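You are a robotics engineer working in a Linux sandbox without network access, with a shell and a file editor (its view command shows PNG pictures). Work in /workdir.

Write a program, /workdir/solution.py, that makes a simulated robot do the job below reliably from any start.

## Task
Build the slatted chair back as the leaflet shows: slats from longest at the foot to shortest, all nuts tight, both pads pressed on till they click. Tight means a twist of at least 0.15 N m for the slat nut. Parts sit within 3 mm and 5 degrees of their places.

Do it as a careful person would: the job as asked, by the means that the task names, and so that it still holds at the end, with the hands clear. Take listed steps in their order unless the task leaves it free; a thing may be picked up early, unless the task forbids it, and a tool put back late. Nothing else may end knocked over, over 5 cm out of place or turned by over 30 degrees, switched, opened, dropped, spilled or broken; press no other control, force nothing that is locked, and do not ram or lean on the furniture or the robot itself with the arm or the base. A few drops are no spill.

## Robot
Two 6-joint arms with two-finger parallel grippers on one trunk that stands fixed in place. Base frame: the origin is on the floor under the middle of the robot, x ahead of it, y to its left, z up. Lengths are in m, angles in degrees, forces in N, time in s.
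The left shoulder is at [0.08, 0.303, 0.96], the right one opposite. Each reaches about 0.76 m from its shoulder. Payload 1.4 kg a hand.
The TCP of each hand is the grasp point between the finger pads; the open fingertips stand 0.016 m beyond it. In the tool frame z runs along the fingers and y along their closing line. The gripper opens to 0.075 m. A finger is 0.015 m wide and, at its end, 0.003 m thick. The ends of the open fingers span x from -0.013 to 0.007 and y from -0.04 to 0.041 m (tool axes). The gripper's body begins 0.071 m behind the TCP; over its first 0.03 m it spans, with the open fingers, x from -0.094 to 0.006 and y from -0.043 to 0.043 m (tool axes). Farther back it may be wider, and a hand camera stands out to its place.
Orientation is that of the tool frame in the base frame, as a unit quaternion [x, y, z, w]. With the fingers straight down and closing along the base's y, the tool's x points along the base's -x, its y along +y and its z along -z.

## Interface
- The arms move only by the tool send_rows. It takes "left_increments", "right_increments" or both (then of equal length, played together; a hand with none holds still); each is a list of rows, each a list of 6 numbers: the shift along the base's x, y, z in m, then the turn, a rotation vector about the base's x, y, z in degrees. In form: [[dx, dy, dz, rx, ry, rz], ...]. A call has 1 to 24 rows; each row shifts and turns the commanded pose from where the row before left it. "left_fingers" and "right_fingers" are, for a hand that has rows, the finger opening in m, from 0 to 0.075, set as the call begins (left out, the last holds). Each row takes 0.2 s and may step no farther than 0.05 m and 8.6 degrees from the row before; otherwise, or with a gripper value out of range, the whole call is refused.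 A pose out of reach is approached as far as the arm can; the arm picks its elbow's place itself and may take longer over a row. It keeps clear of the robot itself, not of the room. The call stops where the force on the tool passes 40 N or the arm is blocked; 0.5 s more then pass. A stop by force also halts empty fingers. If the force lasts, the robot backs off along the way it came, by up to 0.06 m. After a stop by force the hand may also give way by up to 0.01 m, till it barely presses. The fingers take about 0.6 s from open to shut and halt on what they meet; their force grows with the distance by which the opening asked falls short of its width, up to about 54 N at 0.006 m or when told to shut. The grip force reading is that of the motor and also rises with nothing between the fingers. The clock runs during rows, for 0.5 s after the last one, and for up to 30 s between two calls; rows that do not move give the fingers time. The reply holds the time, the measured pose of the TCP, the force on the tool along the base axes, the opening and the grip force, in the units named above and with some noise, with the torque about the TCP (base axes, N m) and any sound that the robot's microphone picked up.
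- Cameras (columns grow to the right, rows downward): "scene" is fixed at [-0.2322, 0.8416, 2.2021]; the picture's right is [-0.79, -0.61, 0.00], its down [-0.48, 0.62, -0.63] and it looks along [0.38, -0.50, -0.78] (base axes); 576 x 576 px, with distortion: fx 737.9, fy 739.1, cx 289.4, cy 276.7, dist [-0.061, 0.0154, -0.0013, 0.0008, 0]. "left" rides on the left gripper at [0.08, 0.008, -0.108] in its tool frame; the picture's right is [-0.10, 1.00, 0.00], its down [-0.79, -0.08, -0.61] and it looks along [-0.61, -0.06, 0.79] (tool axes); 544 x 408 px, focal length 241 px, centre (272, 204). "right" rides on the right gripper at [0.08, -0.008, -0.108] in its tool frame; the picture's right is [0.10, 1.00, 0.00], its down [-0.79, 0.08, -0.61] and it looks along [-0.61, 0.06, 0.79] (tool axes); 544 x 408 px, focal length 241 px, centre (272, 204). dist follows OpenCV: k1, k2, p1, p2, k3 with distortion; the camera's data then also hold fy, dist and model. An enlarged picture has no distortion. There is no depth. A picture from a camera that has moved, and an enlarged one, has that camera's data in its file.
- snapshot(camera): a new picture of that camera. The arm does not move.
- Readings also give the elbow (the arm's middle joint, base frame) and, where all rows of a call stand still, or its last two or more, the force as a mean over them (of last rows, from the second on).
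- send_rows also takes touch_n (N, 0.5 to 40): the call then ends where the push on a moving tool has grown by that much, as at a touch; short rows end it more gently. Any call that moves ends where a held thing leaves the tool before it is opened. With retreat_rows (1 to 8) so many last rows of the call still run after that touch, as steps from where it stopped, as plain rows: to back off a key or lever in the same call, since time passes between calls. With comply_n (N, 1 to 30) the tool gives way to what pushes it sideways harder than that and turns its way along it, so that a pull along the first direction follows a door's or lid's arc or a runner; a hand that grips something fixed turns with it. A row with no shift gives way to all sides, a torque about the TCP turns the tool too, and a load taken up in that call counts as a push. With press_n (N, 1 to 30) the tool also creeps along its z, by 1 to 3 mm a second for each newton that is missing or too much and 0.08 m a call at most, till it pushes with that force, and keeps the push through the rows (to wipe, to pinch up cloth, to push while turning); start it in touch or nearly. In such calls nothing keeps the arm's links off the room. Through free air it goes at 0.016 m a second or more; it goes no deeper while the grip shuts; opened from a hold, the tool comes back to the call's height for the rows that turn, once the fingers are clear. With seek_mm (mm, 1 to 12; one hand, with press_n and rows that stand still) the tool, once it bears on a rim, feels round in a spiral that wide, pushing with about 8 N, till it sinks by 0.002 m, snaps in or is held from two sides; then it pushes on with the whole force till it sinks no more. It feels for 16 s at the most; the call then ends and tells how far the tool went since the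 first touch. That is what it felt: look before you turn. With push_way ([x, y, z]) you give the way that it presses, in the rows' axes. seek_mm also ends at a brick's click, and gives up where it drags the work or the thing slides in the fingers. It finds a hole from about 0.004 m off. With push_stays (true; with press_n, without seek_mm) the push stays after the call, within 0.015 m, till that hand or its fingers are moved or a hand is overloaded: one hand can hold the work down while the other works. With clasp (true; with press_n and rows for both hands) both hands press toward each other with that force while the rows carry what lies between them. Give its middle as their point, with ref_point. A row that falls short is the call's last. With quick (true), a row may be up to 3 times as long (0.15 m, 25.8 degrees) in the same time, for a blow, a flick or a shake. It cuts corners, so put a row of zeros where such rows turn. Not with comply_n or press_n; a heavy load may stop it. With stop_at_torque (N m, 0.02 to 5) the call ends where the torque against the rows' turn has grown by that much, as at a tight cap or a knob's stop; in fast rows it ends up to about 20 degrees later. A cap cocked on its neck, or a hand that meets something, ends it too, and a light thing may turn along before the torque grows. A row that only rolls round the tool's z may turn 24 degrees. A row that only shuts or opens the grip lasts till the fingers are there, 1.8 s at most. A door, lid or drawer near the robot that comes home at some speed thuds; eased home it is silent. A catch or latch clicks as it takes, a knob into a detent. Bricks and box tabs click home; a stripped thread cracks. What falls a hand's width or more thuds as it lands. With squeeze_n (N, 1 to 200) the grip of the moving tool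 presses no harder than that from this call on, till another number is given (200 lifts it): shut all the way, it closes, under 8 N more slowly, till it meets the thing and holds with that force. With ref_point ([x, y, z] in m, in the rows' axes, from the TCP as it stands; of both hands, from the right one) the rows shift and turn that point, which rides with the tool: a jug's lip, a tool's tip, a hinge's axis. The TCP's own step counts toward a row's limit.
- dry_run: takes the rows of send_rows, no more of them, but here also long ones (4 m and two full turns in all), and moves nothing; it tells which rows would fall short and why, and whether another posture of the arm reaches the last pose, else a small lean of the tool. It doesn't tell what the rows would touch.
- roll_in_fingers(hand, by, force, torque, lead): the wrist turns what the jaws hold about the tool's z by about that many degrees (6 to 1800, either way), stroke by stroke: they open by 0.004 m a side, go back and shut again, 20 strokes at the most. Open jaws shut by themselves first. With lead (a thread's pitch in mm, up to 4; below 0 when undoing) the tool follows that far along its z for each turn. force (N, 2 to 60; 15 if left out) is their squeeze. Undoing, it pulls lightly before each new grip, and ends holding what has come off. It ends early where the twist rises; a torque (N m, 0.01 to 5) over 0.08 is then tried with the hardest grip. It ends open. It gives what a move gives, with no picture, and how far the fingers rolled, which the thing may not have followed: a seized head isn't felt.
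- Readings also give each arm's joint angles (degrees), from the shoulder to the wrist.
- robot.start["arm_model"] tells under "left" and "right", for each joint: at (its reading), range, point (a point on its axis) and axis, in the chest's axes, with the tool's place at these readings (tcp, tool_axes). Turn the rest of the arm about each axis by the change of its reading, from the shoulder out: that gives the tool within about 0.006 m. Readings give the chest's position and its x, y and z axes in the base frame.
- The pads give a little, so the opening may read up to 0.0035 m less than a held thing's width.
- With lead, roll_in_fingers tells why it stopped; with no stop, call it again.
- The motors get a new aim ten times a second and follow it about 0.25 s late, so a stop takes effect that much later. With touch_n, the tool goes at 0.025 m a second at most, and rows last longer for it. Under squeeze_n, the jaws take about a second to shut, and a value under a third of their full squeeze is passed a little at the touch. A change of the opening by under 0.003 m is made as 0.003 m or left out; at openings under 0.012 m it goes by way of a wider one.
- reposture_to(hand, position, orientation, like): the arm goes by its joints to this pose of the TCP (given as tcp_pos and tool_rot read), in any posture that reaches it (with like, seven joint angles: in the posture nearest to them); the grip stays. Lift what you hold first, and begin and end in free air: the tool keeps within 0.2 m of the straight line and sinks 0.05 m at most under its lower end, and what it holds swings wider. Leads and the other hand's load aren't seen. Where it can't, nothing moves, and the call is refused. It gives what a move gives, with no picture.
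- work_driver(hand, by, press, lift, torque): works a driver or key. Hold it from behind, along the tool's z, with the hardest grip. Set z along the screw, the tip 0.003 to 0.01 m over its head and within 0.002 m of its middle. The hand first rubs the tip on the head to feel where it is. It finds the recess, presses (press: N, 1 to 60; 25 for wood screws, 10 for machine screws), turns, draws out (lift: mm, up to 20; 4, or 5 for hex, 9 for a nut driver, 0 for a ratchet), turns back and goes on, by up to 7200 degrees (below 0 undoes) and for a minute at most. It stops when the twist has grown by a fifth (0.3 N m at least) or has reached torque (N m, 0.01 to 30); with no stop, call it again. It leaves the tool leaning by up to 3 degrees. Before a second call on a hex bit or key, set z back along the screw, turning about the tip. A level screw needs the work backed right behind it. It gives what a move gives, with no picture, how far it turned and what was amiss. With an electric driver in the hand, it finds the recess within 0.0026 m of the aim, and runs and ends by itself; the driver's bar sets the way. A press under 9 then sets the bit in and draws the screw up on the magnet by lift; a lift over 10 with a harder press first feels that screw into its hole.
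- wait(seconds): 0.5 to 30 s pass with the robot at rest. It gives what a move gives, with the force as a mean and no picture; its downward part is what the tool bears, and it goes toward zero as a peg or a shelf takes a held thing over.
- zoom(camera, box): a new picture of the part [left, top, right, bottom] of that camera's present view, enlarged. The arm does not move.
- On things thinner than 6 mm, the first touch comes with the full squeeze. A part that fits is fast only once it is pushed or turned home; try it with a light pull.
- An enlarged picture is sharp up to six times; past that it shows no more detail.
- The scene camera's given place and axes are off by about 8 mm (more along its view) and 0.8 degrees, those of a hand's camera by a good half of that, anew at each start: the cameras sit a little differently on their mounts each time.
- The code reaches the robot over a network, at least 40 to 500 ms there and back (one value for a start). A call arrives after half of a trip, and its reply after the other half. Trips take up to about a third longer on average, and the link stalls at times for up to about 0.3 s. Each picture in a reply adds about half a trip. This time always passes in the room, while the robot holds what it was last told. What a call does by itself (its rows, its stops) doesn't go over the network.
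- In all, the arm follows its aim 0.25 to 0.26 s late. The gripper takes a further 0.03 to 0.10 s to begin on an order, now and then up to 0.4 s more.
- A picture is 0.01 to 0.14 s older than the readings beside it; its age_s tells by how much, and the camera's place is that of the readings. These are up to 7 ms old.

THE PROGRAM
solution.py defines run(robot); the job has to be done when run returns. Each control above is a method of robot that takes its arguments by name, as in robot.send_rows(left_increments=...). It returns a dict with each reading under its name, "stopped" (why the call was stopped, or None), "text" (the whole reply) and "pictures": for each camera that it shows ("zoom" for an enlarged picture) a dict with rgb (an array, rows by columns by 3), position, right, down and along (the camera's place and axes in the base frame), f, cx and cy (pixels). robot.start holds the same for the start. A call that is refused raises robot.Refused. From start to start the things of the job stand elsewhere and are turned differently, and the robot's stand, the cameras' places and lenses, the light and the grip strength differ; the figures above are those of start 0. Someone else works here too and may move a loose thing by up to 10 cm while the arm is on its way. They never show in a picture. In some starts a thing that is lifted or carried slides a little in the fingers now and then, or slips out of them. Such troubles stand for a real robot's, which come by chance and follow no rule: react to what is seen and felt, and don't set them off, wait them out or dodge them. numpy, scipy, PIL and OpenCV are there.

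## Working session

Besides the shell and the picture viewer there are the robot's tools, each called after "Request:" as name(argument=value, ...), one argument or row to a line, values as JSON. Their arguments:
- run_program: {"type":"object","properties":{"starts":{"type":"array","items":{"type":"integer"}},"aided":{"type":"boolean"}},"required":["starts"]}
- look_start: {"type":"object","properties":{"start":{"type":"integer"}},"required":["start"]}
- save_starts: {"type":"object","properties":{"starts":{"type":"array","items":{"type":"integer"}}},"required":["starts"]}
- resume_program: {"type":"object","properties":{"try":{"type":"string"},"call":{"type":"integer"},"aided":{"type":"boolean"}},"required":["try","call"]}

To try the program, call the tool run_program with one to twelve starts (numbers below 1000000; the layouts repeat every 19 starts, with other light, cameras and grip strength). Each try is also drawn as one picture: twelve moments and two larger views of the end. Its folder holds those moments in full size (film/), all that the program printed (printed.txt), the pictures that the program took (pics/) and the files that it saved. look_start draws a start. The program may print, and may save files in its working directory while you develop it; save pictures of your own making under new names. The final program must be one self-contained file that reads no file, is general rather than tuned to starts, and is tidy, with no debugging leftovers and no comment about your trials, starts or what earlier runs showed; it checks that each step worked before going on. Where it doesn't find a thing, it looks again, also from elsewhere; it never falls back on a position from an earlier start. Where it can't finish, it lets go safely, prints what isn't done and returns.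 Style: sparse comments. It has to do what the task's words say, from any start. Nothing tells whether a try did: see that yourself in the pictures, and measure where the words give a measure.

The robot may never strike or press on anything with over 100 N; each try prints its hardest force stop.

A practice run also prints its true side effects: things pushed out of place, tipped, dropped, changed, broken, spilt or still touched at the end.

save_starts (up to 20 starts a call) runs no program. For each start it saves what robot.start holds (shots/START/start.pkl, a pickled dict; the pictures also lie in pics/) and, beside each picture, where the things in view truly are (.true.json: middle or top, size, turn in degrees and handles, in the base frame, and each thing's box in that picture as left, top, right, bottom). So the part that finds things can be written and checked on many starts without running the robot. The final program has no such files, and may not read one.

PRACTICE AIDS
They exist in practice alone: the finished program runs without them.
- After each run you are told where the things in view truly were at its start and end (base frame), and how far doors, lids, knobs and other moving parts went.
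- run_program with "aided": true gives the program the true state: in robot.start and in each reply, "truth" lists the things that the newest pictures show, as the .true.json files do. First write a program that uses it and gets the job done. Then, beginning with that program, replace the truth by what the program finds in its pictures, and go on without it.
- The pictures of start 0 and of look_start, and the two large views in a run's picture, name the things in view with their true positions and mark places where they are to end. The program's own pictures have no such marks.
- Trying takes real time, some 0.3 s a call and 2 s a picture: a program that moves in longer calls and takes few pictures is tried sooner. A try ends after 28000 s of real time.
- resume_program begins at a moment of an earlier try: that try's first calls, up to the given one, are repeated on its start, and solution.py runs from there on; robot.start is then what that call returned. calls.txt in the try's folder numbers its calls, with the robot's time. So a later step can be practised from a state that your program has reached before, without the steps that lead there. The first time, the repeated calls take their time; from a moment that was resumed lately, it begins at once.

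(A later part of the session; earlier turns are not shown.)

```bash
cd /workdir; cat src/g_job.py
```

```text
def cheapest(options):
    return min(options, key=lambda option: option[0], default=(np.inf, None, None))


class Job(Bench):
    def __init__(self, robot):
        super().__init__(robot)
        self.steps, self.done = leaflet(), []
        self.waiting, self.shunned, self.failures = None, [], 0

    def seat(self, step):
        return self.spine @ self.fitted.get(step.base, np.eye(4)) @ step.seat

    def holding(self, arm, T, width, margin, but=None):
        """The effort of the tool pose T, unless the hand would touch the assembly there."""
        effort = arm.effort(T, margin)
        if effort < np.inf:
            points = move(T, hand_points(width))
            if any(shape.touches(move(inv(U), points), .3) for shape, U in self.things(but)):
                return np.inf
        return effort

    def placing(self, arm, kind, grip, place, margin=2):
        """The easiest way to put a held part at place: its effort and the part's pose."""
        options = []
        for yaw in range(0, 360, kind.period):
            T = place @ turn(z=yaw) @ inv(grip)
            effort = self.holding(arm, T, kind.width(grip) + 8, margin)
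            if effort < np.inf:
                effort += arm.effort(shift(z=25) @ T, margin)
            options.append((effort, place @ turn(z=yaw)))
        return cheapest(options)

    def seating(self, arm, step, grip, margin=2):
        return self.placing(arm, step.kind, grip, self.seat(step), margin)

    def picks(self, kind, T, view=None):
        """The ways to take a part that lies at T, each with its cost."""
        for arm, (before, after, cost) in itertools.product(self.arms, kind.grips()):
            tool, opening = T @ inv(before), kind.width(before) + 16
            cost += self.holding(arm, tool, opening, 1)
            if cost < np.inf:
                yield cost + (8 * self.crowding(view, kind, T, tool, opening) if view else 0), arm, before, after

    def crowding(self, view, kind, T, tool, opening):
        """How much of the room that the fingertips need is not seen to be free."""
        P = move(tool, np.array([(x, side * (opening / 2 + y), 16) for side in (-1, 1) for x in (-8, 0, 8) for y in (-3, 1, 5)]) * MM)
        (table, seen), (board, _) = view.probe('table', P), view.probe('board', P)
        taken = 1 - np.maximum(table, board * (P[:, 2] > self.table + 10 * MM))
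        seen &= ~view.hidden(P, [(kind.shape, T)])
        return np.where(seen, taken, .1).mean()

    def onward(self, step):
        """The places where the part can wait, each with the cost of taking it from there to its seat."""
        found = []
        for rest in step.rests:
            T, corners = self.spine @ rest, ring(*step.kind.size, 5, 5) * MM
            if not any(shape.touches(move(inv(U) @ T, corners), 1) for shape, U in self.things()):
                costs = [cost + 2 * self.seating(arm, step, after)[0] for cost, arm, before, after in self.picks(step.kind, T) if cost < 3]
                found += [(min(costs), rest)] if min(costs, default=np.inf) < np.inf else []
        return found

    def relaying(self, arm, step, grip, onward, margin=2):
        return cheapest((cost + effort, inv(self.spine) @ T) for cost, rest in onward
                        for effort, T in [self.placing(arm, step.kind, grip, self.spine @ rest, margin)])

    def plan(self, step, T, view):
        """The best hand and grip for a part at T, with a change of grip on the way if that is needed."""
        picks = sorted(self.picks(step.kind, T, view), key=lambda pick: pick[0])[:24]
        best = cheapest((cost + 2 * self.seating(arm, step, after)[0], arm, before, after) for cost, arm, before, after in picks)
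        if picks and best[0] > picks[0][0] + 8:
            onward = self.onward(step)
            best = cheapest([best] + [(cost + 5 + self.relaying(arm, step, after, onward)[0], arm, before, after)
                                      for cost, arm, before, after in picks[:10]])
        return best

    def parts_in(self, arm, wide, kind, glimpsed=None):
        """Yields the loose parts of this kind in a wide picture just taken; those half in sight go to glimpsed."""
        taken = [self.spine @ T for step, T in self.fitted.items() if step.kind.colour == kind.colour] + self.shunned
        for T in patches(wide, kind, self.table, 6):
            T = centred(wide, kind, T) if kind in SLATS else T
            reach = min(norm(T[:2, 3] - other.chain.point[0, :2]) for other in self.arms)
            if reach > .62 or any(norm((T - U)[:2, 3]) < .025 for U in taken):
                continue
            found = None
            if colour_match(wide, kind, T, self.things(), 0) > .5:
                views = [wide, arm.zoom(wide, (T @ shift(z=8))[:3, 3], min(70, kind.size[0] + 10))]
                found = recognise(views, kind, T, 12, self.things(), fresh=True)
            if found:
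                yield found.T
            elif glimpsed is not None and not wide.shows(outline(T, *kind.size)) and colour_match(wide, kind, T) > .5:
                glimpsed.append(T)

    def sightings(self, kind):
        """Yields loose parts of this kind with the picture that shows them, looking farther and farther afield."""
        if self.waiting is not None:
            rest, self.waiting = self.waiting, None
            yield self.spine @ rest, None
        side, size = (1, (340, 240)) if kind in SLATS else (-1, (200, 260))
        start = self.origin + [0, .33 * side] if self.dropped is None else self.dropped
        spots = [self.origin + [x, y] for x in (-.07, .1) for y in np.arange(-.45, .5, .18)]
        areas = [outline(pose(p=[*spot, self.table]), *size) for spot in [start] + sorted(spots, key=lambda spot: norm(spot - start))]
        followed = []
        while areas:
            area, glimpsed = areas.pop(0), []
            arm = self.arms[int(area[:, 1].mean() < 0)]
            wide = self.look_over(arm, area, (.17, .22, .27), fingers=0)
            for T in self.parts_in(arm, wide, kind, glimpsed):
                yield T, wide
            for T in glimpsed[1::-1]:
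                if all(norm((T - U)[:2, 3]) > .05 for U in followed):
                    followed.append(T)
                    areas.insert(0, outline(T, *np.add(kind.size, 50)))

    def pick(self, step):
        kind = step.kind
        for T, view in self.sightings(kind):
            cost, arm, before, *_ = self.plan(step, T, view)
            if cost < np.inf:
                break
        else:
            self.shunned.clear()
            raise Trouble(f'no {kind.name} is to be seen within reach')
        for _ in range(4):
            self.travel(arm, T @ inv(before), fingers=kind.width(before) + 16)
            looker, views = arm, arm.look((T @ shift(z=8))[:3, 3], min(55, kind.size[0] + 5))
            found = recognise(views, kind, T, 8, self.things())
            parts = [found.T] if found else list(self.parts_in(arm, views[0], kind))
            if not parts:
                self.shunned.append(T)
                raise Trouble(f'the {kind.name} is not where it was')
            T = min(parts, key=lambda part: norm((part - T)[:2, 3]))
            cost, arm, before, *after = self.plan(step, T, views[0])
            if cost == np.inf:
                self.shunned.append(T)
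                raise Trouble(f'there is no way to take the {kind.name}')
            if found and arm is looker and norm(gap(T @ inv(before), arm.tool())[3:]) < 30 * DEG:
                break
        else:
            self.travel(arm, T @ inv(before), fingers=kind.width(before) + 16)
        self.grasp(arm, kind, T @ inv(before), kind.width(before))
        arm.held, arm.grip, self.dropped = kind, after[0], None
        return arm

    def grasp(self, arm, kind, tool, width):
        above = shift(z=22) @ tool
        self.go(arm, above if arm.joints(above) is not None else self.raised(arm, tool), fingers=width + 16)
        self.go(arm, tool, speed=8)
        if arm.tool()[2, 3] > tool[2, 3] + 3.5 * MM:
            raise Trouble(f'the fingers do not get down beside the {kind.name}')
        arm.rest(2, fingers=0, squeeze_n=kind.squeeze)
        if not -5 < arm.width - width < 3:
            arm.rest(2, fingers=width + 16)
            raise Trouble(f'the fingers did not close on the {kind.name}')

    def release(self, arm):
        arm.held = None
        arm.rest(2, fingers=arm.width + 10)
        self.rise(arm, still=5)

    def pull_spine(self):
        """Draw the spine towards the robot, so that both hands reach its posts."""
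        far = min(100, self.spine[0, 3] / MM - 300)
        if far < 20:
            return
        view = self.look_over(self.right, outline(shift(-far / 2 - 30) @ self.spine, 380, far + 60))
        for far in np.arange(far, 0, -10):
            rim = move(shift(-far - 12) @ self.spine, np.c_[np.r_[-170, -140, POSTS, 160], np.r_[-50, -50, [-28] * 5], np.zeros(7)] * MM)
            table, seen = view.probe('table', rim)
            if seen.sum() > 3 and table[seen].mean() > .7:
                break
        options = []
        for x in POSTS[:3] + 40:
            for cost, arm, before, _ in self.picks(SPINE, self.spine @ shift(x)):
                tool = self.spine @ shift(x) @ inv(before)
                options.append((cost + abs(x) / 30 + arm.effort(shift(-far - 8) @ tool, 1), arm, inv(self.spine) @ tool))
        cost, arm, hold = cheapest(options)
        if cost == np.inf:
            raise Trouble('the spine is out of reach')
        self.travel(arm, self.spine @ hold, fingers=75)
        self.see_spine(arm, [arm.snapshot()])
        self.grasp(arm, SPINE, self.spine @ hold, SPINE.size[1])
        hold = inv(self.spine) @ arm.tool()
        self.go(arm, shift(-far - 8, 0, 2) @ self.spine @ hold, speed=10, free=False)
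        self.spine = arm.tool() @ inv(hold)
        self.go(arm, arm.tool(), free=False)
        self.release(arm)
        self.see_spine(arm, [arm.snapshot()], 10)

    def sight(self, arm, step):
        """Look at the held part and at what it is to go onto."""
        views = arm.look((arm.tool() @ arm.grip @ shift(z=3))[:3, 3], 45 if step.kind is PAD else 32)
        self.see_grip(arm, views)
        self.see_spine(arm, views)
        if step.base:
            others = self.things(step.base) + [(arm.held.shape, arm.tool() @ arm.grip)]
            found = fit(views, step.base.kind.shape, self.spine @ self.fitted[step.base], spread(self.spine, 1, np.array([1, 1, 2])), others)
            if found.score > .5:
                self.fitted[step.base] = inv(self.spine) @ found.T

    def relay(self, arm, step):
        """Put the part down on the assembly, from where a hand can take it better."""
        cost, rest, *_ = self.relaying(arm, step, arm.grip, self.onward(step), 0)
        if cost == np.inf:
            raise Trouble(f'there is nowhere to put the {step.kind.name} down')
        self.travel(arm, self.spine @ rest @ inv(arm.grip))
        self.sight(arm, step)
        self.go(arm, shift(z=12) @ self.spine @ rest @ inv(arm.grip))
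        self.go(arm, shift(z=-1.5) @ self.spine @ rest @ inv(arm.grip), speed=5, free=False)
        self.waiting = inv(self.spine) @ arm.tool() @ arm.grip
        self.release(arm)

    def fetch(self, step):
        """Returns the hand that holds the part in such a way that it can seat it."""
        for _ in range(3):
            arm = next((arm for arm in self.arms if arm.held), None) or self.pick(step)
            self.rise(arm, still=4)
            self.see_grip(arm, arm.look((arm.tool() @ arm.grip)[:3, 3], 45 if step.kind is PAD else 32))
            if self.seating(arm, step, arm.grip, .5 + min(self.failures, 2))[0] < np.inf:
                return arm
            self.relay(arm, step)
        raise Trouble(f'no hand can bring the {step.kind.name} to its seat')

    def insert(self, arm, step):
        """Bring the held part over its post and lower it until it has gone on."""
        spin = inv(self.seat(step)) @ self.seating(arm, step, arm.grip, .5)[1]

        def place(height):
            return shift(z=step.travel + height) @ self.seat(step) @ spin

        def tool(height):
            return place(height) @ inv(arm.grip)
        self.travel(arm, tool(0))
        self.sight(arm, step)
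        self.go(arm, tool(20))
        hover, deeper, height = 4, 0, 20
        for _ in range(9):
            self.go(arm, tool(hover + 8))
            self.go(arm, tool(hover), speed=4, still=4, free=False)
            self.sight(arm, step)
            height = (arm.tool() @ arm.grip - place(0))[2, 3] / MM
            if -3.3 < height < deeper + 1.5 and hover < 8:
                hover += 2.5
                continue
            if height > -3.3:
                ray = (arm.tool() @ arm.grip - arm.camera())[:3, 3]
                arm.land(place(-.8), inv(arm.tool()) @ pose(p=-ray / ray[2] * deeper * MM) @ arm.tool() @ arm.grip)
            self.go(arm, tool(-9), speed=3, free=False)
            self.sight(arm, step)
            height = (arm.tool() @ arm.grip - place(0))[2, 3] / MM
            if not -3.3 < height < 5:
                break
            deeper = height + .8
        if height > -3.3:
            raise Trouble(f'the {step.kind.name} does not go on')
        if not step.proud:
            self.go(arm, tool(-step.travel - 3), speed=4, free=False)

    def sits(self, step, proud):
        """Look, if need be from several sides, whether the part sits at its seat or up to proud mm above it."""
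        arm = min(self.arms, key=lambda arm: norm((arm.tool() - self.seat(step))[:2, 3]))
        for look in range(3):
            if look or norm((arm.tool() - self.seat(step))[:2, 3]) > .05:
                arm = self.look_from(self.seat(step), look)
            views = arm.look((self.seat(step) @ shift(z=6))[:3, 3], 45 if step.kind is PAD else 32)
            self.see_spine(arm, views, loose=[(step.kind.shape, self.seat(step) @ shift(z=proud))], but=step)
            found = recognise(views, step.kind, self.seat(step) @ shift(z=proud), 3 + 3 * look, self.things(step))
            for place in [self.seat(step) @ shift(z=z) for z in range(proud, -1, -2)] if found else []:
                off, ray = (found.T - place)[:3, 3], unit((place - views[0].T)[:3, 3])
                if (abs(off @ ray) < 10 * MM and norm(np.cross(off, ray)) < (2.3 + proud / 6) * MM
                        and slope(inv(place) @ found.T) < 4.5 + 1.5 * proud):
                    self.fitted[step], self.waiting = inv(self.spine) @ pose(p=-(off @ ray) * ray) @ found.T, None
                    return True
            if found:
                self.waiting = inv(self.spine) @ found.T
        return False

    def look_from(self, place, side):
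        """Bring an open hand over the place, turned to one of three sides; returns its arm."""
        options = []
        for arm, yaw, tilt in itertools.product(self.arms, range(-90, 91, 15), (0, 10, 20)):
            T = pose(p=[*place[:2, 3], self.table + .11]) @ down(yaw, tilt)
            options.append((arm.effort(T, 2) + abs(yaw - (0, 60, -60)[side]) / 15 + tilt / 10, arm, T))
        _, arm, T = cheapest(options)
        self.travel(arm, T, fingers=75)
        return arm

    def at_nut(self, step, yaw, lift=0):
        return pose(p=self.seat(step)[:3, 3]) @ shift(z=7 + lift) @ down(yaw) @ shift(z=-16)

    def stroke(self, step):
        """The hand that turns the nut farthest in one go, and the yaws that it passes."""
        options = []
        for arm in self.arms:
            def reached(yaw):
                return all(arm.joints(self.at_nut(step, yaw, lift), margin=3) is not None for lift in (0, 12))
            x, y = self.seat(step)[:2, 3] - arm.chain.point[0, :2]
            for fine, yaws in itertools.groupby(np.arctan2(y, x) / DEG + np.arange(120, -121, -12), reached):
                yaws = np.array(list(yaws))
                if fine and len(yaws) > 5:
                    options.append((10 * norm((arm.tool() - self.seat(step))[:2, 3]) - len(yaws), arm, yaws))
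        if not options:
            raise Trouble('no hand can turn the nut')
        return cheapest(options)[1:]

    def twist(self, arm, step, start, angles, **options):
        """Turn the hand clockwise round the stud by these angles from the pose start; False if it ends early."""
        axis, path = pose(p=self.seat(step)[:3, 3]), [arm.q]
        for angle in angles:
            q = arm.joints(axis @ shift(z=-angle / 250) @ turn(z=-angle) @ inv(axis) @ start, path[-1])
            path += [] if q is None else [q]
        return len(path) > 1 and arm.follow(path[1:], free=False, **options)

    def feels_tight(self, arm, step, idle):
        start = arm.tool()
        for angle in range(3, 37, 3):
            if not self.twist(arm, step, start, [angle], still=2) or (angle > 9 and arm.torque < idle + .07):
                return False
            if arm.torque > idle + .3:
                return True
        return False

    def tighten(self, step):
        """Screw the nut down stroke by stroke, until the wrist feels that it is tight."""
        (arm, yaws), idle, away = self.stroke(step), [.05], True
        for count in range(24):
            if away:
                self.travel(arm, self.at_nut(step, yaws[0]), fingers=38)
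                self.see_spine(arm, [arm.snapshot()])
                self.go(arm, self.at_nut(step, yaws[0], 18), still=0)
                self.go(arm, self.at_nut(step, yaws[0]), speed=8)
            elif count % 3 == 0:
                self.see_spine(arm, [arm.snapshot()])
            arm.rest(1, fingers=0, squeeze_n=42)
            if not 21 < arm.width < 28:
                raise Trouble('the fingers did not close on the nut')
            away = not self.twist(arm, step, arm.tool(), yaws[0] - yaws[1:], speed=66, still=0, quick=True, stop_at_torque=.38)
            if away:
                tight = self.feels_tight(arm, step, np.median(idle))
                self.release(arm)
                if tight and self.sits(step, 0):
                    return
            else:
                idle.append(arm.torque)
                back = [self.at_nut(step, yaws[0] - turned, lift) for turned, lift in ((25, 11), (0, 9), (0, 6), (0, 3), (0, 0))]
                self.go(arm, shift(z=11) @ arm.tool(), *back, fingers=38, wait=2, speed=110, still=2, quick=True)
        raise Trouble('the nut does not get tight')

    def pointing(self, arm, spot):
        """The tool pose that sets the shut fingertips on a spot of the assembly."""
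        options = []
        for yaw, tilt in itertools.product(range(-40, 41, 10), (0, 5, 10)):
            T = pose(p=(self.spine @ spot)[:3, 3]) @ down(yaw, tilt) @ shift(z=-16)
            options.append((abs(yaw) / 45 + (tilt / 10) ** 2 + arm.effort(T, 2) + arm.effort(shift(z=-45) @ T, 0), T))
        cost, T = cheapest(options)
        if cost == np.inf:
            raise Trouble(f'the {arm.name} hand does not reach')
        return T

    def touch(self, arm, spot):
        self.see_spine(arm, [arm.snapshot()])
        self.go(arm, shift(z=13) @ self.pointing(arm, spot))
        self.go(arm, shift(z=-3) @ self.pointing(arm, spot), speed=5, free=False)

    def click(self, step):
        """Press the pad home with the left hand while the right one keeps the spine from tipping."""
        pad = self.fitted[step] @ shift(z=29)
        bar = shift(POSTS[2] + 40, -12 * np.sign(pad[1, 3]), BAR_TOP)
        self.travel(self.right, self.pointing(self.right, bar), fingers=0)
        self.touch(self.right, bar)
        self.right.press(18)
        self.go(self.left, shift(z=28) @ self.pointing(self.left, pad), fingers=0, still=5)
        self.touch(self.left, pad)
        self.left.press(34, until_click=True)
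        self.go(self.left, shift(z=22) @ self.pointing(self.left, pad), still=0)
        self.rise(self.right)
        if not self.link.clicks:
            raise Trouble('the pad does not click')

    def mount(self, step):
        if step not in self.fitted:
            arm = self.fetch(step)
            self.link.clicks = 0
            self.insert(arm, step)
            self.fitted[step] = inv(self.spine) @ self.seat(step)
            self.release(arm)
        if not self.sits(step, step.proud):
            del self.fitted[step]
            self.dropped = self.seat(step)[:2, 3]
            raise Trouble(f'the {step.kind.name} does not sit on its seat')
        if step.kind is NUT:
            self.tighten(step)
        if step.kind is PAD and not self.link.clicks:
            self.click(step)
        self.done.append(step)

    def recover(self):
        """Get both hands clear and, if the spine was lost from sight, find it again."""
        for arm in self.arms:
            self.rise(arm) if arm.held else self.release(arm)
        if self.lost:
            arm = min(self.arms, key=lambda arm: (bool(arm.held), -arm.side * self.spine[1, 3]))
            self.lost = False
            try:
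                self.see_spine(arm, [self.look_over(arm, outline(self.spine, 400, 130))], 10)
            except Trouble:
                self.spine = self.search_spine(arm)[1].T
                self.lost = False

    def attempt(self, action, *arguments):
        for self.failures in range(7):
            try:
                if self.failures:
                    self.recover()
                return action(*arguments)
            except Trouble as trouble:
                print(f'Trying again: {trouble}.')
        raise Trouble('it went wrong too often')

    def build(self):
        self.attempt(self.calibrate)
        self.attempt(self.pull_spine)
        for step in self.steps:
            self.attempt(self.mount, step)
```

```bash
cd /workdir; cat dev/drv.py dev/rec.py dev/build.py dev/e19.py dev/e20.py dev/lib.py dev/calres.py dev/rp.py dev/tr.sh dev/ed.py
```

```text
import functools as _ft, traceback as _tb
np.set_printoptions(precision=2,suppress=True,linewidth=200)
_UN=np.repeat([MM,DEG],3)
_STATE=None
def _plain(x):
    if isinstance(x,np.ndarray): return ('np',x.tolist())
    if isinstance(x,Kind): return ('kind',x.name)
    if isinstance(x,Step): return ('step',x.name)
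    if isinstance(x,dict): return ('dict',[(_plain(k),_plain(v)) for k,v in x.items()])
    if isinstance(x,(list,set)): return (type(x).__name__,[_plain(v) for v in x])
    if isinstance(x,np.generic): return x.item()
    return x
def _back(x,job):
    if not isinstance(x,tuple): return x
    t,v=x
    if t=='np': return np.array(v)
    if t=='kind': return next(k for k in [BUFFER,NUT,PAD,SPINE,*SLATS] if k.name==v)
    if t=='step': return next(s for s in job.steps if s.name==v)
    if t=='dict': return {_back(a,job):_back(b,job) for a,b in v}
    return (list if t=='list' else set)(_back(a,job) for a in v)
def _checkpoint(job,name):
    r=job.link.robot
    st=dict(name=name,n=r.n+(_STATE['n'] if _STATE else 0),model=job._model,job={k:_plain(v) for k,v in vars(job).items() if k not in('link','arms','left','right','steps','_model')},
        arms=[{k:_plain(v) for k,v in vars(a).items() if k not in('link','chain')} for a in job.arms])
    open('checkpoints.txt','a').write(repr(st)+'\n')
def _make(robot):
    if _STATE: robot.start={**robot.start,**_STATE['model']}
    job=Job(robot); job._model={k:robot.start[k] for k in('arm_model','chest position')}
    if _STATE:
        for k,v in _STATE['job'].items(): setattr(job,k,_back(v,job))
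        for a,d in zip(job.arms,_STATE['arms']):
            for k,v in d.items(): setattr(a,k,_back(v,job))
    _G['job']=job
    return job
_G={}
def _log(*a):
    r=_G['job'].link
    open('trace.txt','a').write(f"{r.robot.n:4d} {r.reply.get('time',0):6.1f} "+' '.join(str(x) for x in a)+'\n')
def _wrap(cls,name,after=None,before=None):
    fn=getattr(cls,name)
    @_ft.wraps(fn)
    def w(self,*a,**k):
        if before: before(self,*a,**k)
        try: out=fn(self,*a,**k)
        except Trouble as t:
            if not getattr(t,'told',0): _log('TROUBLE in',name,':',t); t.told=1
            raise
        if after: after(self,out,*a,**k)
        return out
    setattr(cls,name,w)
def _p(T): return f"{T[:3,3]/MM} yaw {heading(T):.1f} slope {slope(T):.1f}"
def _true(j,step,word):
    T=j.link.reply.get('truth',[]); p=j.seat(step)[:2,3]+[.02,0]
    return [(t['centre'][2],t['yaw']) for t in T if (word in t['name'] and norm(t['centre'][:2]-p)<.035) or 'spine' in t['name']]
def _hooks():
    def b(j,step): _log('=====',step.name); _checkpoint(j,step.name)
    _wrap(Job,'mount',before=b)
    _wrap(Job,'pull_spine',before=lambda j:_checkpoint(j,'pull'),after=lambda j,o:_log('pulled',_p(j.spine)))
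    _wrap(Job,'calibrate',after=lambda j,o:_log('calibrated',_p(j.spine),[gap(a.eye,a.mount)/_UN for a in j.arms]))
    _wrap(Job,'plan',after=lambda j,o,step,T,v:_log('plan',_p(T),'cost %.1f'%o[0],o[1] and (o[1].name,'tool yaw %.0f tilt %.0f lean %.0f'%(heading(T@inv(o[2])@turn(y=180)),-np.arcsin((T@inv(o[2]))[2,0])/DEG,np.arcsin((T@inv(o[2]))[2,1])/DEG))))
    _wrap(Job,'grasp',after=lambda j,o,arm,kind,tool,w:_log('grasp',arm.name,'miss',gap(arm.tool(),tool)/_UN,'width',arm.width))
    def g0(j,arm,views): _G['g']=arm.grip
    _wrap(Job,'see_grip',before=g0,after=lambda j,o,arm,views:_log('grip change',gap(arm.grip,_G['g'])/_UN,'score %.2f'%_G['best']))
    def s0(j,*a,**k): _G['s']=j.spine
    _wrap(Job,'see_spine',before=s0,after=lambda j,o,*a,**k:_log('spine change',gap(j.spine,_G['s'])/_UN,'score %.2f n %d'%(_G['fit'].score,_G['fit'].count)))
    def l0(a,T,g,*r): _G.update(T=T,lg=g,n0=a.link.robot.n); _log('land from',gap(a.tool()@g,T)/_UN)
    _wrap(Arm,'land',before=l0,after=lambda a,o,T,g,*r:_log('landed   ',gap(a.tool()@g,T)/_UN,'pulses',a.link.robot.n-_G['n0']-1,a.force))
    def sg(j,o,arm,step): _log('sight: part at',gap(arm.tool()@arm.grip,shift(z=step.travel)@j.seat(step))[:5]/_UN[:5])
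    _wrap(Job,'sight',after=sg)
    def go(j,o,arm,*poses,**k):
        if k.get('free') is False: _log('pushed: miss',gap(arm.tool(),poses[-1])/_UN,'force',arm.force)
    _wrap(Job,'go',after=go)
    _wrap(Job,'relay',before=lambda j,arm,step:_log('relay',arm.name))
    _wrap(Job,'insert',before=lambda j,arm,step:(_log('insert',arm.name),_checkpoint(j,'insert '+step.name)))
    _wrap(Job,'sits',after=lambda j,o,step,*a:_log('sits',o,gap(j.spine@j.fitted[step],j.seat(step))/_UN))
    _wrap(Job,'look_over',after=lambda j,o,arm,pts,*a,**k:_log('look',arm.name,pts.mean(0)[:2]/MM,'from',_p(arm.tool()@turn(y=180))))
    def tw(j,o,arm,step,start,angles,**k): _log('twist',arm.name,o,'by %.0f'%((heading(start@inv(arm.tool()))+20)%360-20),'w %.1f'%arm.width,'from',(start-j.at_nut(step,0))[:3,3]/MM,'T',arm.torque,arm.force,_true(j,step,'nut'))
    _wrap(Job,'twist',after=tw)
    _wrap(Job,'tighten',before=lambda j,step:_checkpoint(j,'tighten '+step.name)); _wrap(Job,'click',before=lambda j,step:_checkpoint(j,'click '+step.name))
    _wrap(Arm,'press',after=lambda a,o,n,**k:_log('pressed',a.name,a.force,'clicks',a.link.clicks,'deep %.0f'%((a.tool()-a.tool(a.aim))[2,3]/MM)))
    _wrap(Job,'recover',before=lambda j:(_log('recover'),_checkpoint(j,'recover')))
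    def ask(l,r,name,**k):
        t=[x[:110] for x in r['text'].split('\n') if x.startswith(('heard','stopped')) or 'out of reach' in x]
        if t: _log('   !',t)
    _wrap(Link,'ask',after=ask)
    for n in('pick','fetch','search_spine'): _wrap(Job,n)
    global fit,recognise
    f0,r0=fit,recognise
    def fit(*a,**k):
        f=_G['fit']=f0(*a,**k)
        _G['best']=max(f.score,_G.get('best',0) if _G.get('views') is a[0] and _G.get('shape') is a[1] else 0); _G['views'],_G['shape']=a[:2]
        return f
    def recognise(views,kind,T,*a,**k):
        f=r0(views,kind,T,*a,**k)
        _log('recognise',kind.name,f'{f.score:.2f} n {f.count} {_p(f.T)} moved {gap(f.T,T)/_UN}' if f else f"none at {_p(T)} best {_G['best']:.2f}")
        return f
_hooks()
def _guard(fn):
    def run(robot):
        job=_make(robot if hasattr(type(robot),'reply') else Rec(robot))
        try: fn(job)
        except Exception as e:
            _log(_tb.format_exc()); print('FAILED',repr(e))
    return run
import pickle as _pickle
class Rec:
    """development recorder: logs every call"""
    def __init__(s, robot):
        s._r=robot; s.start=robot.start; s.Refused=robot.Refused; s.n=0; s.last=robot.start
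        s._f=open('log.pkl','wb'); s._dump('start',{},robot.start)
    def _dump(s,name,k,r):
        r={**r,'pictures':{c:{a:b for a,b in p.items() if a!='rgb'} for c,p in (r.get('pictures') or {}).items()}}
        _pickle.dump((name,k,r),s._f); s._f.flush()
    def __getattr__(s,name):
        fn=getattr(s._r,name)
        def call(**k):
            r=fn(**k); s.n+=1; s.last=r; s._dump(name,k,r)
            return r
        return call
"""build.py main.py [run checkpoint-name] -> solution.py"""
import sys,glob
src=''.join(open(f).read() for f in sorted(glob.glob('/workdir/src/*.py')))+open('/workdir/dev/rec.py').read()+open('/workdir/dev/drv.py').read()
if len(sys.argv)>2:
    a,b=sys.argv[2].split('_'); d=glob.glob(f'/workdir/runs/{int(a):03d}_*start{b}')[0]
    st=[s for l in open(d+'/checkpoints.txt') for s in [eval(l,{'inf':1e999})] if s['name']==sys.argv[3]][int(sys.argv[4]) if len(sys.argv)>4 else 0]
    src+=f'_STATE={st!r}\n'; print('resume',d.split('/')[-1],'call',st['n'])
src+=open(sys.argv[1]).read()
compile(src,'solution.py','exec'); open('/workdir/solution.py','w').write(src)
@_guard
def run(job):
    if job.origin is None: job.attempt(job.calibrate)
    if not _STATE or _STATE['name']=='pull': job.attempt(job.pull_spine)
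    for step in job.steps:
        if step not in job.done: job.attempt(job.mount,step)
    for arm in job.arms: job.park(arm)
@_guard
def run(job):
    job.attempt(job.calibrate)
    truth=job.link.robot.start['truth']; sp=[t for t in truth if 'spine' in t['name']][0]['centre']; arm=job.right
    for t in truth:
        if t['tilt']>5 and ('nut' in t['name'] or 'buffer' in t['name']):
            p=np.array(t['centre'])+np.r_[job.spine[:2,3]-sp[:2],job.table-.74]
            for yaw,tilt in ((0,0),(-70,0),(70,0),(0,20)):
                T=pose(p=[*p[:2],job.table+.068])@down(yaw,tilt)@shift(z=-16)
                if arm.joints(T,margin=1) is None: continue
                job.travel(arm,T,fingers=45); arm.look(p,30); _log('CLOSE',t['name'],t['tilt'],p)
"""offline helpers on the current src"""
import sys,glob,pickle,os,time
sys.path.insert(0,'/workdir/dev')
for _f in sorted(glob.glob('/workdir/src/*.py')): exec(compile(open(_f).read(),_f,'exec'))
np.set_printoptions(precision=2,suppress=True,linewidth=190)
UN=np.repeat([MM,DEG],3)
def rundir(n):
    if isinstance(n,str) and '_' in n:
        a,b=n.split('_'); return f'/workdir/runs/{int(a):03d}_start{b}'
    return sorted(glob.glob(f'/workdir/runs/{int(n):03d}_*'))[0]
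def load(n):
    f=open(rundir(n)+'/log.pkl','rb'); L=[]
    while True:
        try: L.append(pickle.load(f))
        except Exception: break
    return L
def withrgb(n,i,r):
    out={}
    for c,p in (r.get('pictures') or {}).items():
        out[c]=p if 'rgb' in p else {**p,'rgb':cv2.imread(f'{rundir(n)}/pics/{i:03d}_{c}.png')[...,::-1]}
    return {**r,'pictures':out}
def draw(view,items,others=(),scale=1,mask=True):
    im=view.rgb.copy()
    if mask: im[view.mask>0]=im[view.mask>0]*.6+[0,0,60]
    im=cv2.resize(im.astype(np.uint8),None,fx=scale,fy=scale,interpolation=cv2.INTER_CUBIC)
    for k,(sh,T) in enumerate(items):
        i,uv,n,_=view.edges(sh,T,others)
        for p in ((uv+.5)*scale-.5).round().astype(int): im[p[1],p[0]:p[0]+2]=[(255,0,0),(255,255,0),(0,255,0)][k%3]
    return im
def save(ims,cols=2,name='/workdir/tmp/a.png'):
    h=max(i.shape[0] for i in ims);w=max(i.shape[1] for i in ims)
    M=np.zeros((h*((len(ims)+cols-1)//cols),w*cols,3),np.uint8)
    for k,i in enumerate(ims): M[k//cols*h:k//cols*h+i.shape[0],k%cols*w:k%cols*w+i.shape[1]]=i
    cv2.imwrite(name,M[...,::-1])
class End(BaseException): pass
class Replay:
    """plays a logged run back to the program"""
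    class Refused(Exception): pass
    def __init__(s,n,upto=10**9):
        s.L=load(n); s.n=0; s.upto=upto; d=rundir(n)+'/pics/'
        files=sorted((f for f in os.listdir(d) if f.endswith('.png') and not f.startswith('000_')),key=lambda f:int(f.split('_')[0]))
        calls=[i for i,(name,k,r) in enumerate(s.L) if i and r.get('pictures')]
        s.files={i:d+f for i,f in zip(calls,files[len(files)-len(calls):])}
        s.start=s.last=s.L[0][2]
    def reply(s,i):
        r=s.L[i][2]
        if i in s.files: r={**r,'pictures':{c:{**p,'rgb':cv2.imread(s.files[i])[...,::-1]} for c,p in r['pictures'].items()}}
        return r
    def __getattr__(s,name):
        def call(**k):
            if s.n+1>=min(len(s.L),s.upto+1): raise End('log ends')
            if s.L[s.n+1][0]!=name: raise End(f'call {s.n+1}: logged {s.L[s.n+1][0]}, asked {name}')
            s.n+=1; s.last=s.reply(s.n); return s.last
        return call
def collect(run,names,upto=10**9):
    """replays a run with its own program; returns (call, method, job state, args) snapshots taken after the named Job methods"""
    import copy
    r=Replay(run,upto); G={}; src=open(rundir(run)+'/solution.py').read(); cwd=os.getcwd(); os.chdir('/workdir/tmp'); open('trace.txt','w'); out=[]
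    exec(compile(src,'program.py','exec'),G)
    def hook(name):
        fn=getattr(G['Job'],name)
        def w(j,*a,**k):
            o=fn(j,*a,**k); arm=a[0] if a and hasattr(a[0],'tool') else None
            out.append(dict(n=r.n,name=name,args=a,spine=j.spine,table=j.table,tool=arm and arm.tool(),grip=arm and arm.grip,held=arm and arm.held and arm.held.name,fitted={s.name:T for s,T in j.fitted.items()}))
            return o
        setattr(G['Job'],name,w)
    for n in names: hook(n)
    try: G['run'](r)
    except End: pass
    os.chdir(cwd)
    def conv(v):
        u=View.__new__(View); u.__dict__.update({k:x for k,x in vars(v).items() if k!='colour'}); return u
    for o in out: o['views']=[conv(v) for a in o['args'] if isinstance(a,list) for v in a]; del o['args']
    return out
"""calres.py runs: residuals of the calibration of logged runs (their own program)"""
import sys
exec(open('/workdir/dev/lib.py').read())
for run_ in sys.argv[1:]:
    r=Replay(run_,200); G={}; os.chdir('/workdir/tmp'); exec(compile(open(rundir(run_)+'/solution.py').read(),'p','exec'),G); G['print']=lambda *a:0
    s0=G['Calibration'].solve; last={}
    def solve(c,n): o=s0(c,n); last.update(c=c,o=o); return o
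    G['Calibration'].solve=solve; f0=G['fit_fingers']
    def ff(arm,v):
        f0(arm,v)
        if arm.name=='right':
            c=last['c']; print(run_,len(last['o']),last['o'].round(0).astype(int),c.spine[:3,3]/MM)
            for a in c.arms: print('   base',a.errors[:6]/UN,'j',(a.errors[6:12]/DEG).round(1),'m',(a.errors[12:18]/UN).round(1),'sl',a.errors[18:]/DEG)
    G['fit_fingers']=ff
    G['Job'].pull_spine=lambda j:(_ for _ in ()).throw(End()); 
    try: G['run'](r)
    except End: pass
"""rp.py run calls(1-3,7) [scale cols]: replays a run with its own program and draws the last fits on the pictures of those calls"""
import sys,runpy
exec(open('/workdir/dev/lib.py').read())
run_=sys.argv[1]; want=[k for part in sys.argv[2].split(',') for k in range(int(part.split('-')[0]),int(part.split('-')[-1])+1)]; last=max(want); scale=float(sys.argv[3]) if len(sys.argv)>3 else 1; cols=int(sys.argv[4]) if len(sys.argv)>4 else 2
r=Replay(run_,last+1); G={}; src=open(rundir(run_)+'/solution.py').read(); os.chdir('/workdir/tmp'); open('trace.txt','w')
exec(compile(src,'program.py','exec'),G)
views=[]; pic=G['Arm'].picture
def picture(a,*x,**k):
    v=pic(a,*x,**k); v.n=r.n; v.fits={}
    if r.n in want: views.append(v)
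    return v
G['Arm'].picture=picture
f0=G['fit']
def fit_(vs,shape,T,prior,others=(),*a):
    f=f0(vs,shape,T,prior,others,*a)
    for v in vs:
        if f.score>v.fits.get(id(shape),(0,))[0]: v.fits[id(shape)]=(f.score,shape,f.T,others)
    return f
G['fit']=fit_
try: G['run'](r)
except End as e: print(e)
ims=[]
for v in views:
    im=cv2.resize(v.rgb.astype(np.uint8),None,fx=scale,fy=scale,interpolation=cv2.INTER_AREA if scale<1 else cv2.INTER_CUBIC)
    im=(255*(im/255)**.75).astype(np.uint8)
    for k,(s,sh,T,o) in enumerate(v.fits.values()):
        for p in ((v.edges(sh,T,o)[1]+.5)*scale-.5).round().astype(int): im[p[1],p[0]:p[0]+2]=[(255,0,0),(255,255,0),(0,255,0)][k%3]
    cv2.putText(im,f'{v.n} '+' '.join('%.2f'%f[0] for f in v.fits.values()),(4,14),0,.5,(255,0,255),1); ims.append(im)
if ims: save(ims,cols)
#!/bin/bash
# tr.sh run_start [extra pattern to hide]
f=$(ls -d /workdir/runs/$(printf %03d ${1%_*})_start${1#*_})/trace.txt
grep -v "grip change\|spine change\|^  \+File\|^    \+[a-z~^]\|land from\|^$${2:+\|$2}" $f | cut -c1-150
def sub(f,a,b,n=1):
    f='/workdir/'+f; s=open(f).read(); assert s.count(a)==n,(f,a,s.count(a)); open(f,'w').write(s.replace(a,b))
def between(f,a,b,new):
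    f='/workdir/'+f; s=open(f).read(); assert s.count(a)==1,(f,a,s.count(a)); i=s.index(a); j=s.index(b,i) if b else len(s); open(f,'w').write(s[:i]+new+s[j:])
```

```bash
cd /workdir; cp -r src src_032; python3 dev/calres.py 32_11 32_2 2>&1 | head -30 | cut -c1-220; ls runs | tail -30 | tr '\n' ' '
```

```text
32_11 22 [   4    2    2    1    8    2    2    1    1    1    3   19   21   15 1318   28   15   26   10   18   17   21] [438.71  68.96 746.08]
   base [ 1.41  0.85 -1.69  0.12 -0.94  0.01] j [-0.7  0.8  0.3  2.9 -1.7  0.3] m [-0.2  2.5 -1.   0.1  0.1  0.1] sl [ 0.07 -0.01 -0.01  0.04  0.09  0.1 ]
   base [-1.41 -0.85  1.69  0.01 -0.48 -0.03] j [ 0.6  0.1  1.4  2.1  0.8 -0.4] m [-0.   0.2 -0.8 -0.  -0.  -0.1] sl [ 0.12 -0.    0.   -0.    0.12  0.12]
32_11 22 [   3    2    4    2    2    3    2    2    3    2    2   10    7   13 1349   12   11    8   13   10   14   12] [441.19  65.18 744.35]
   base [ 1.22  1.4  -2.99  0.3  -0.87  0.03] j [-0.6  1.1 -0.4  3.2 -1.7  0.4] m [-0.7  0.5 -0.  -0.   0.1  0.1] sl [ 0.11  0.02 -0.02  0.05  0.07  0.11]
   base [-1.22 -1.4   2.99 -0.   -0.55 -0.05] j [ 0.4  0.   1.7  2.9  1.3 -0.4] m [ 1.2  0.2 -1.7  0.   0.  -0. ] sl [ 0.12  0.   -0.    0.    0.12  0.12]
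32_11 22 [ 3  2  5  2  2  2  2  2  3  1  2  3 12  3  1  2  1  2  3  2  4  3] [436.13  66.04 748.15]
   base [ 0.24  4.22 -1.22  0.25 -0.98  0.08] j [-0.2  0.9 -0.3  3.3 -1.7  0.4] m [-0.5  1.6 -0.3  0.   0.1  0.1] sl [ 0.08  0.03 -0.01  0.06  0.07  0.07]
   base [-0.24 -4.22  1.22 -0.23 -0.91 -0.1 ] j [-0.1  1.7 -1.1  5.1  1.  -0.2] m [ 6.3  3.3 -8.8 -0.2  0.1 -0.2] sl [ 0.18  0.   -0.    0.02  0.08  0.12]
32_2 22 [3 3 3 5 2 2 1 1 2 2 1 3 1 2 3 2 2 6 2 2 2 2] [461.66  63.88 743.53]
   base [-1.81  1.42  0.74  0.03 -0.4  -0.  ] j [ 1.1  0.7 -0.4 -1.9 -0.2 -3.5] m [ -4.2   3.6 -13.5   0.1  -0.3   0.2] sl [ 0.12  0.   -0.01  0.03  0.11  0.06]
   base [ 1.81 -1.42 -0.74 -0.35 -0.8   0.05] j [-0.5  0.8 -0.3  0.5  2.7  1.9] m [ 1.3  1.8  5.   0.1 -0.5 -0.3] sl [ 0.16  0.01 -0.    0.    0.14  0.1 ]
022_start12 023_start12 024_start12 025_start12 026_start12 027_start12 028_start12 029_start12 030_start0 030_start1 030_start14 030_start6 030_start7 030_start8 031_start10 031_start11 031_start13 031_start15 031_start16 031_start17 031_start18 031_start2 031_start3 031_start4 031_start5 031_start9 032_start11 032_start15 032_start18 032_start2 
```

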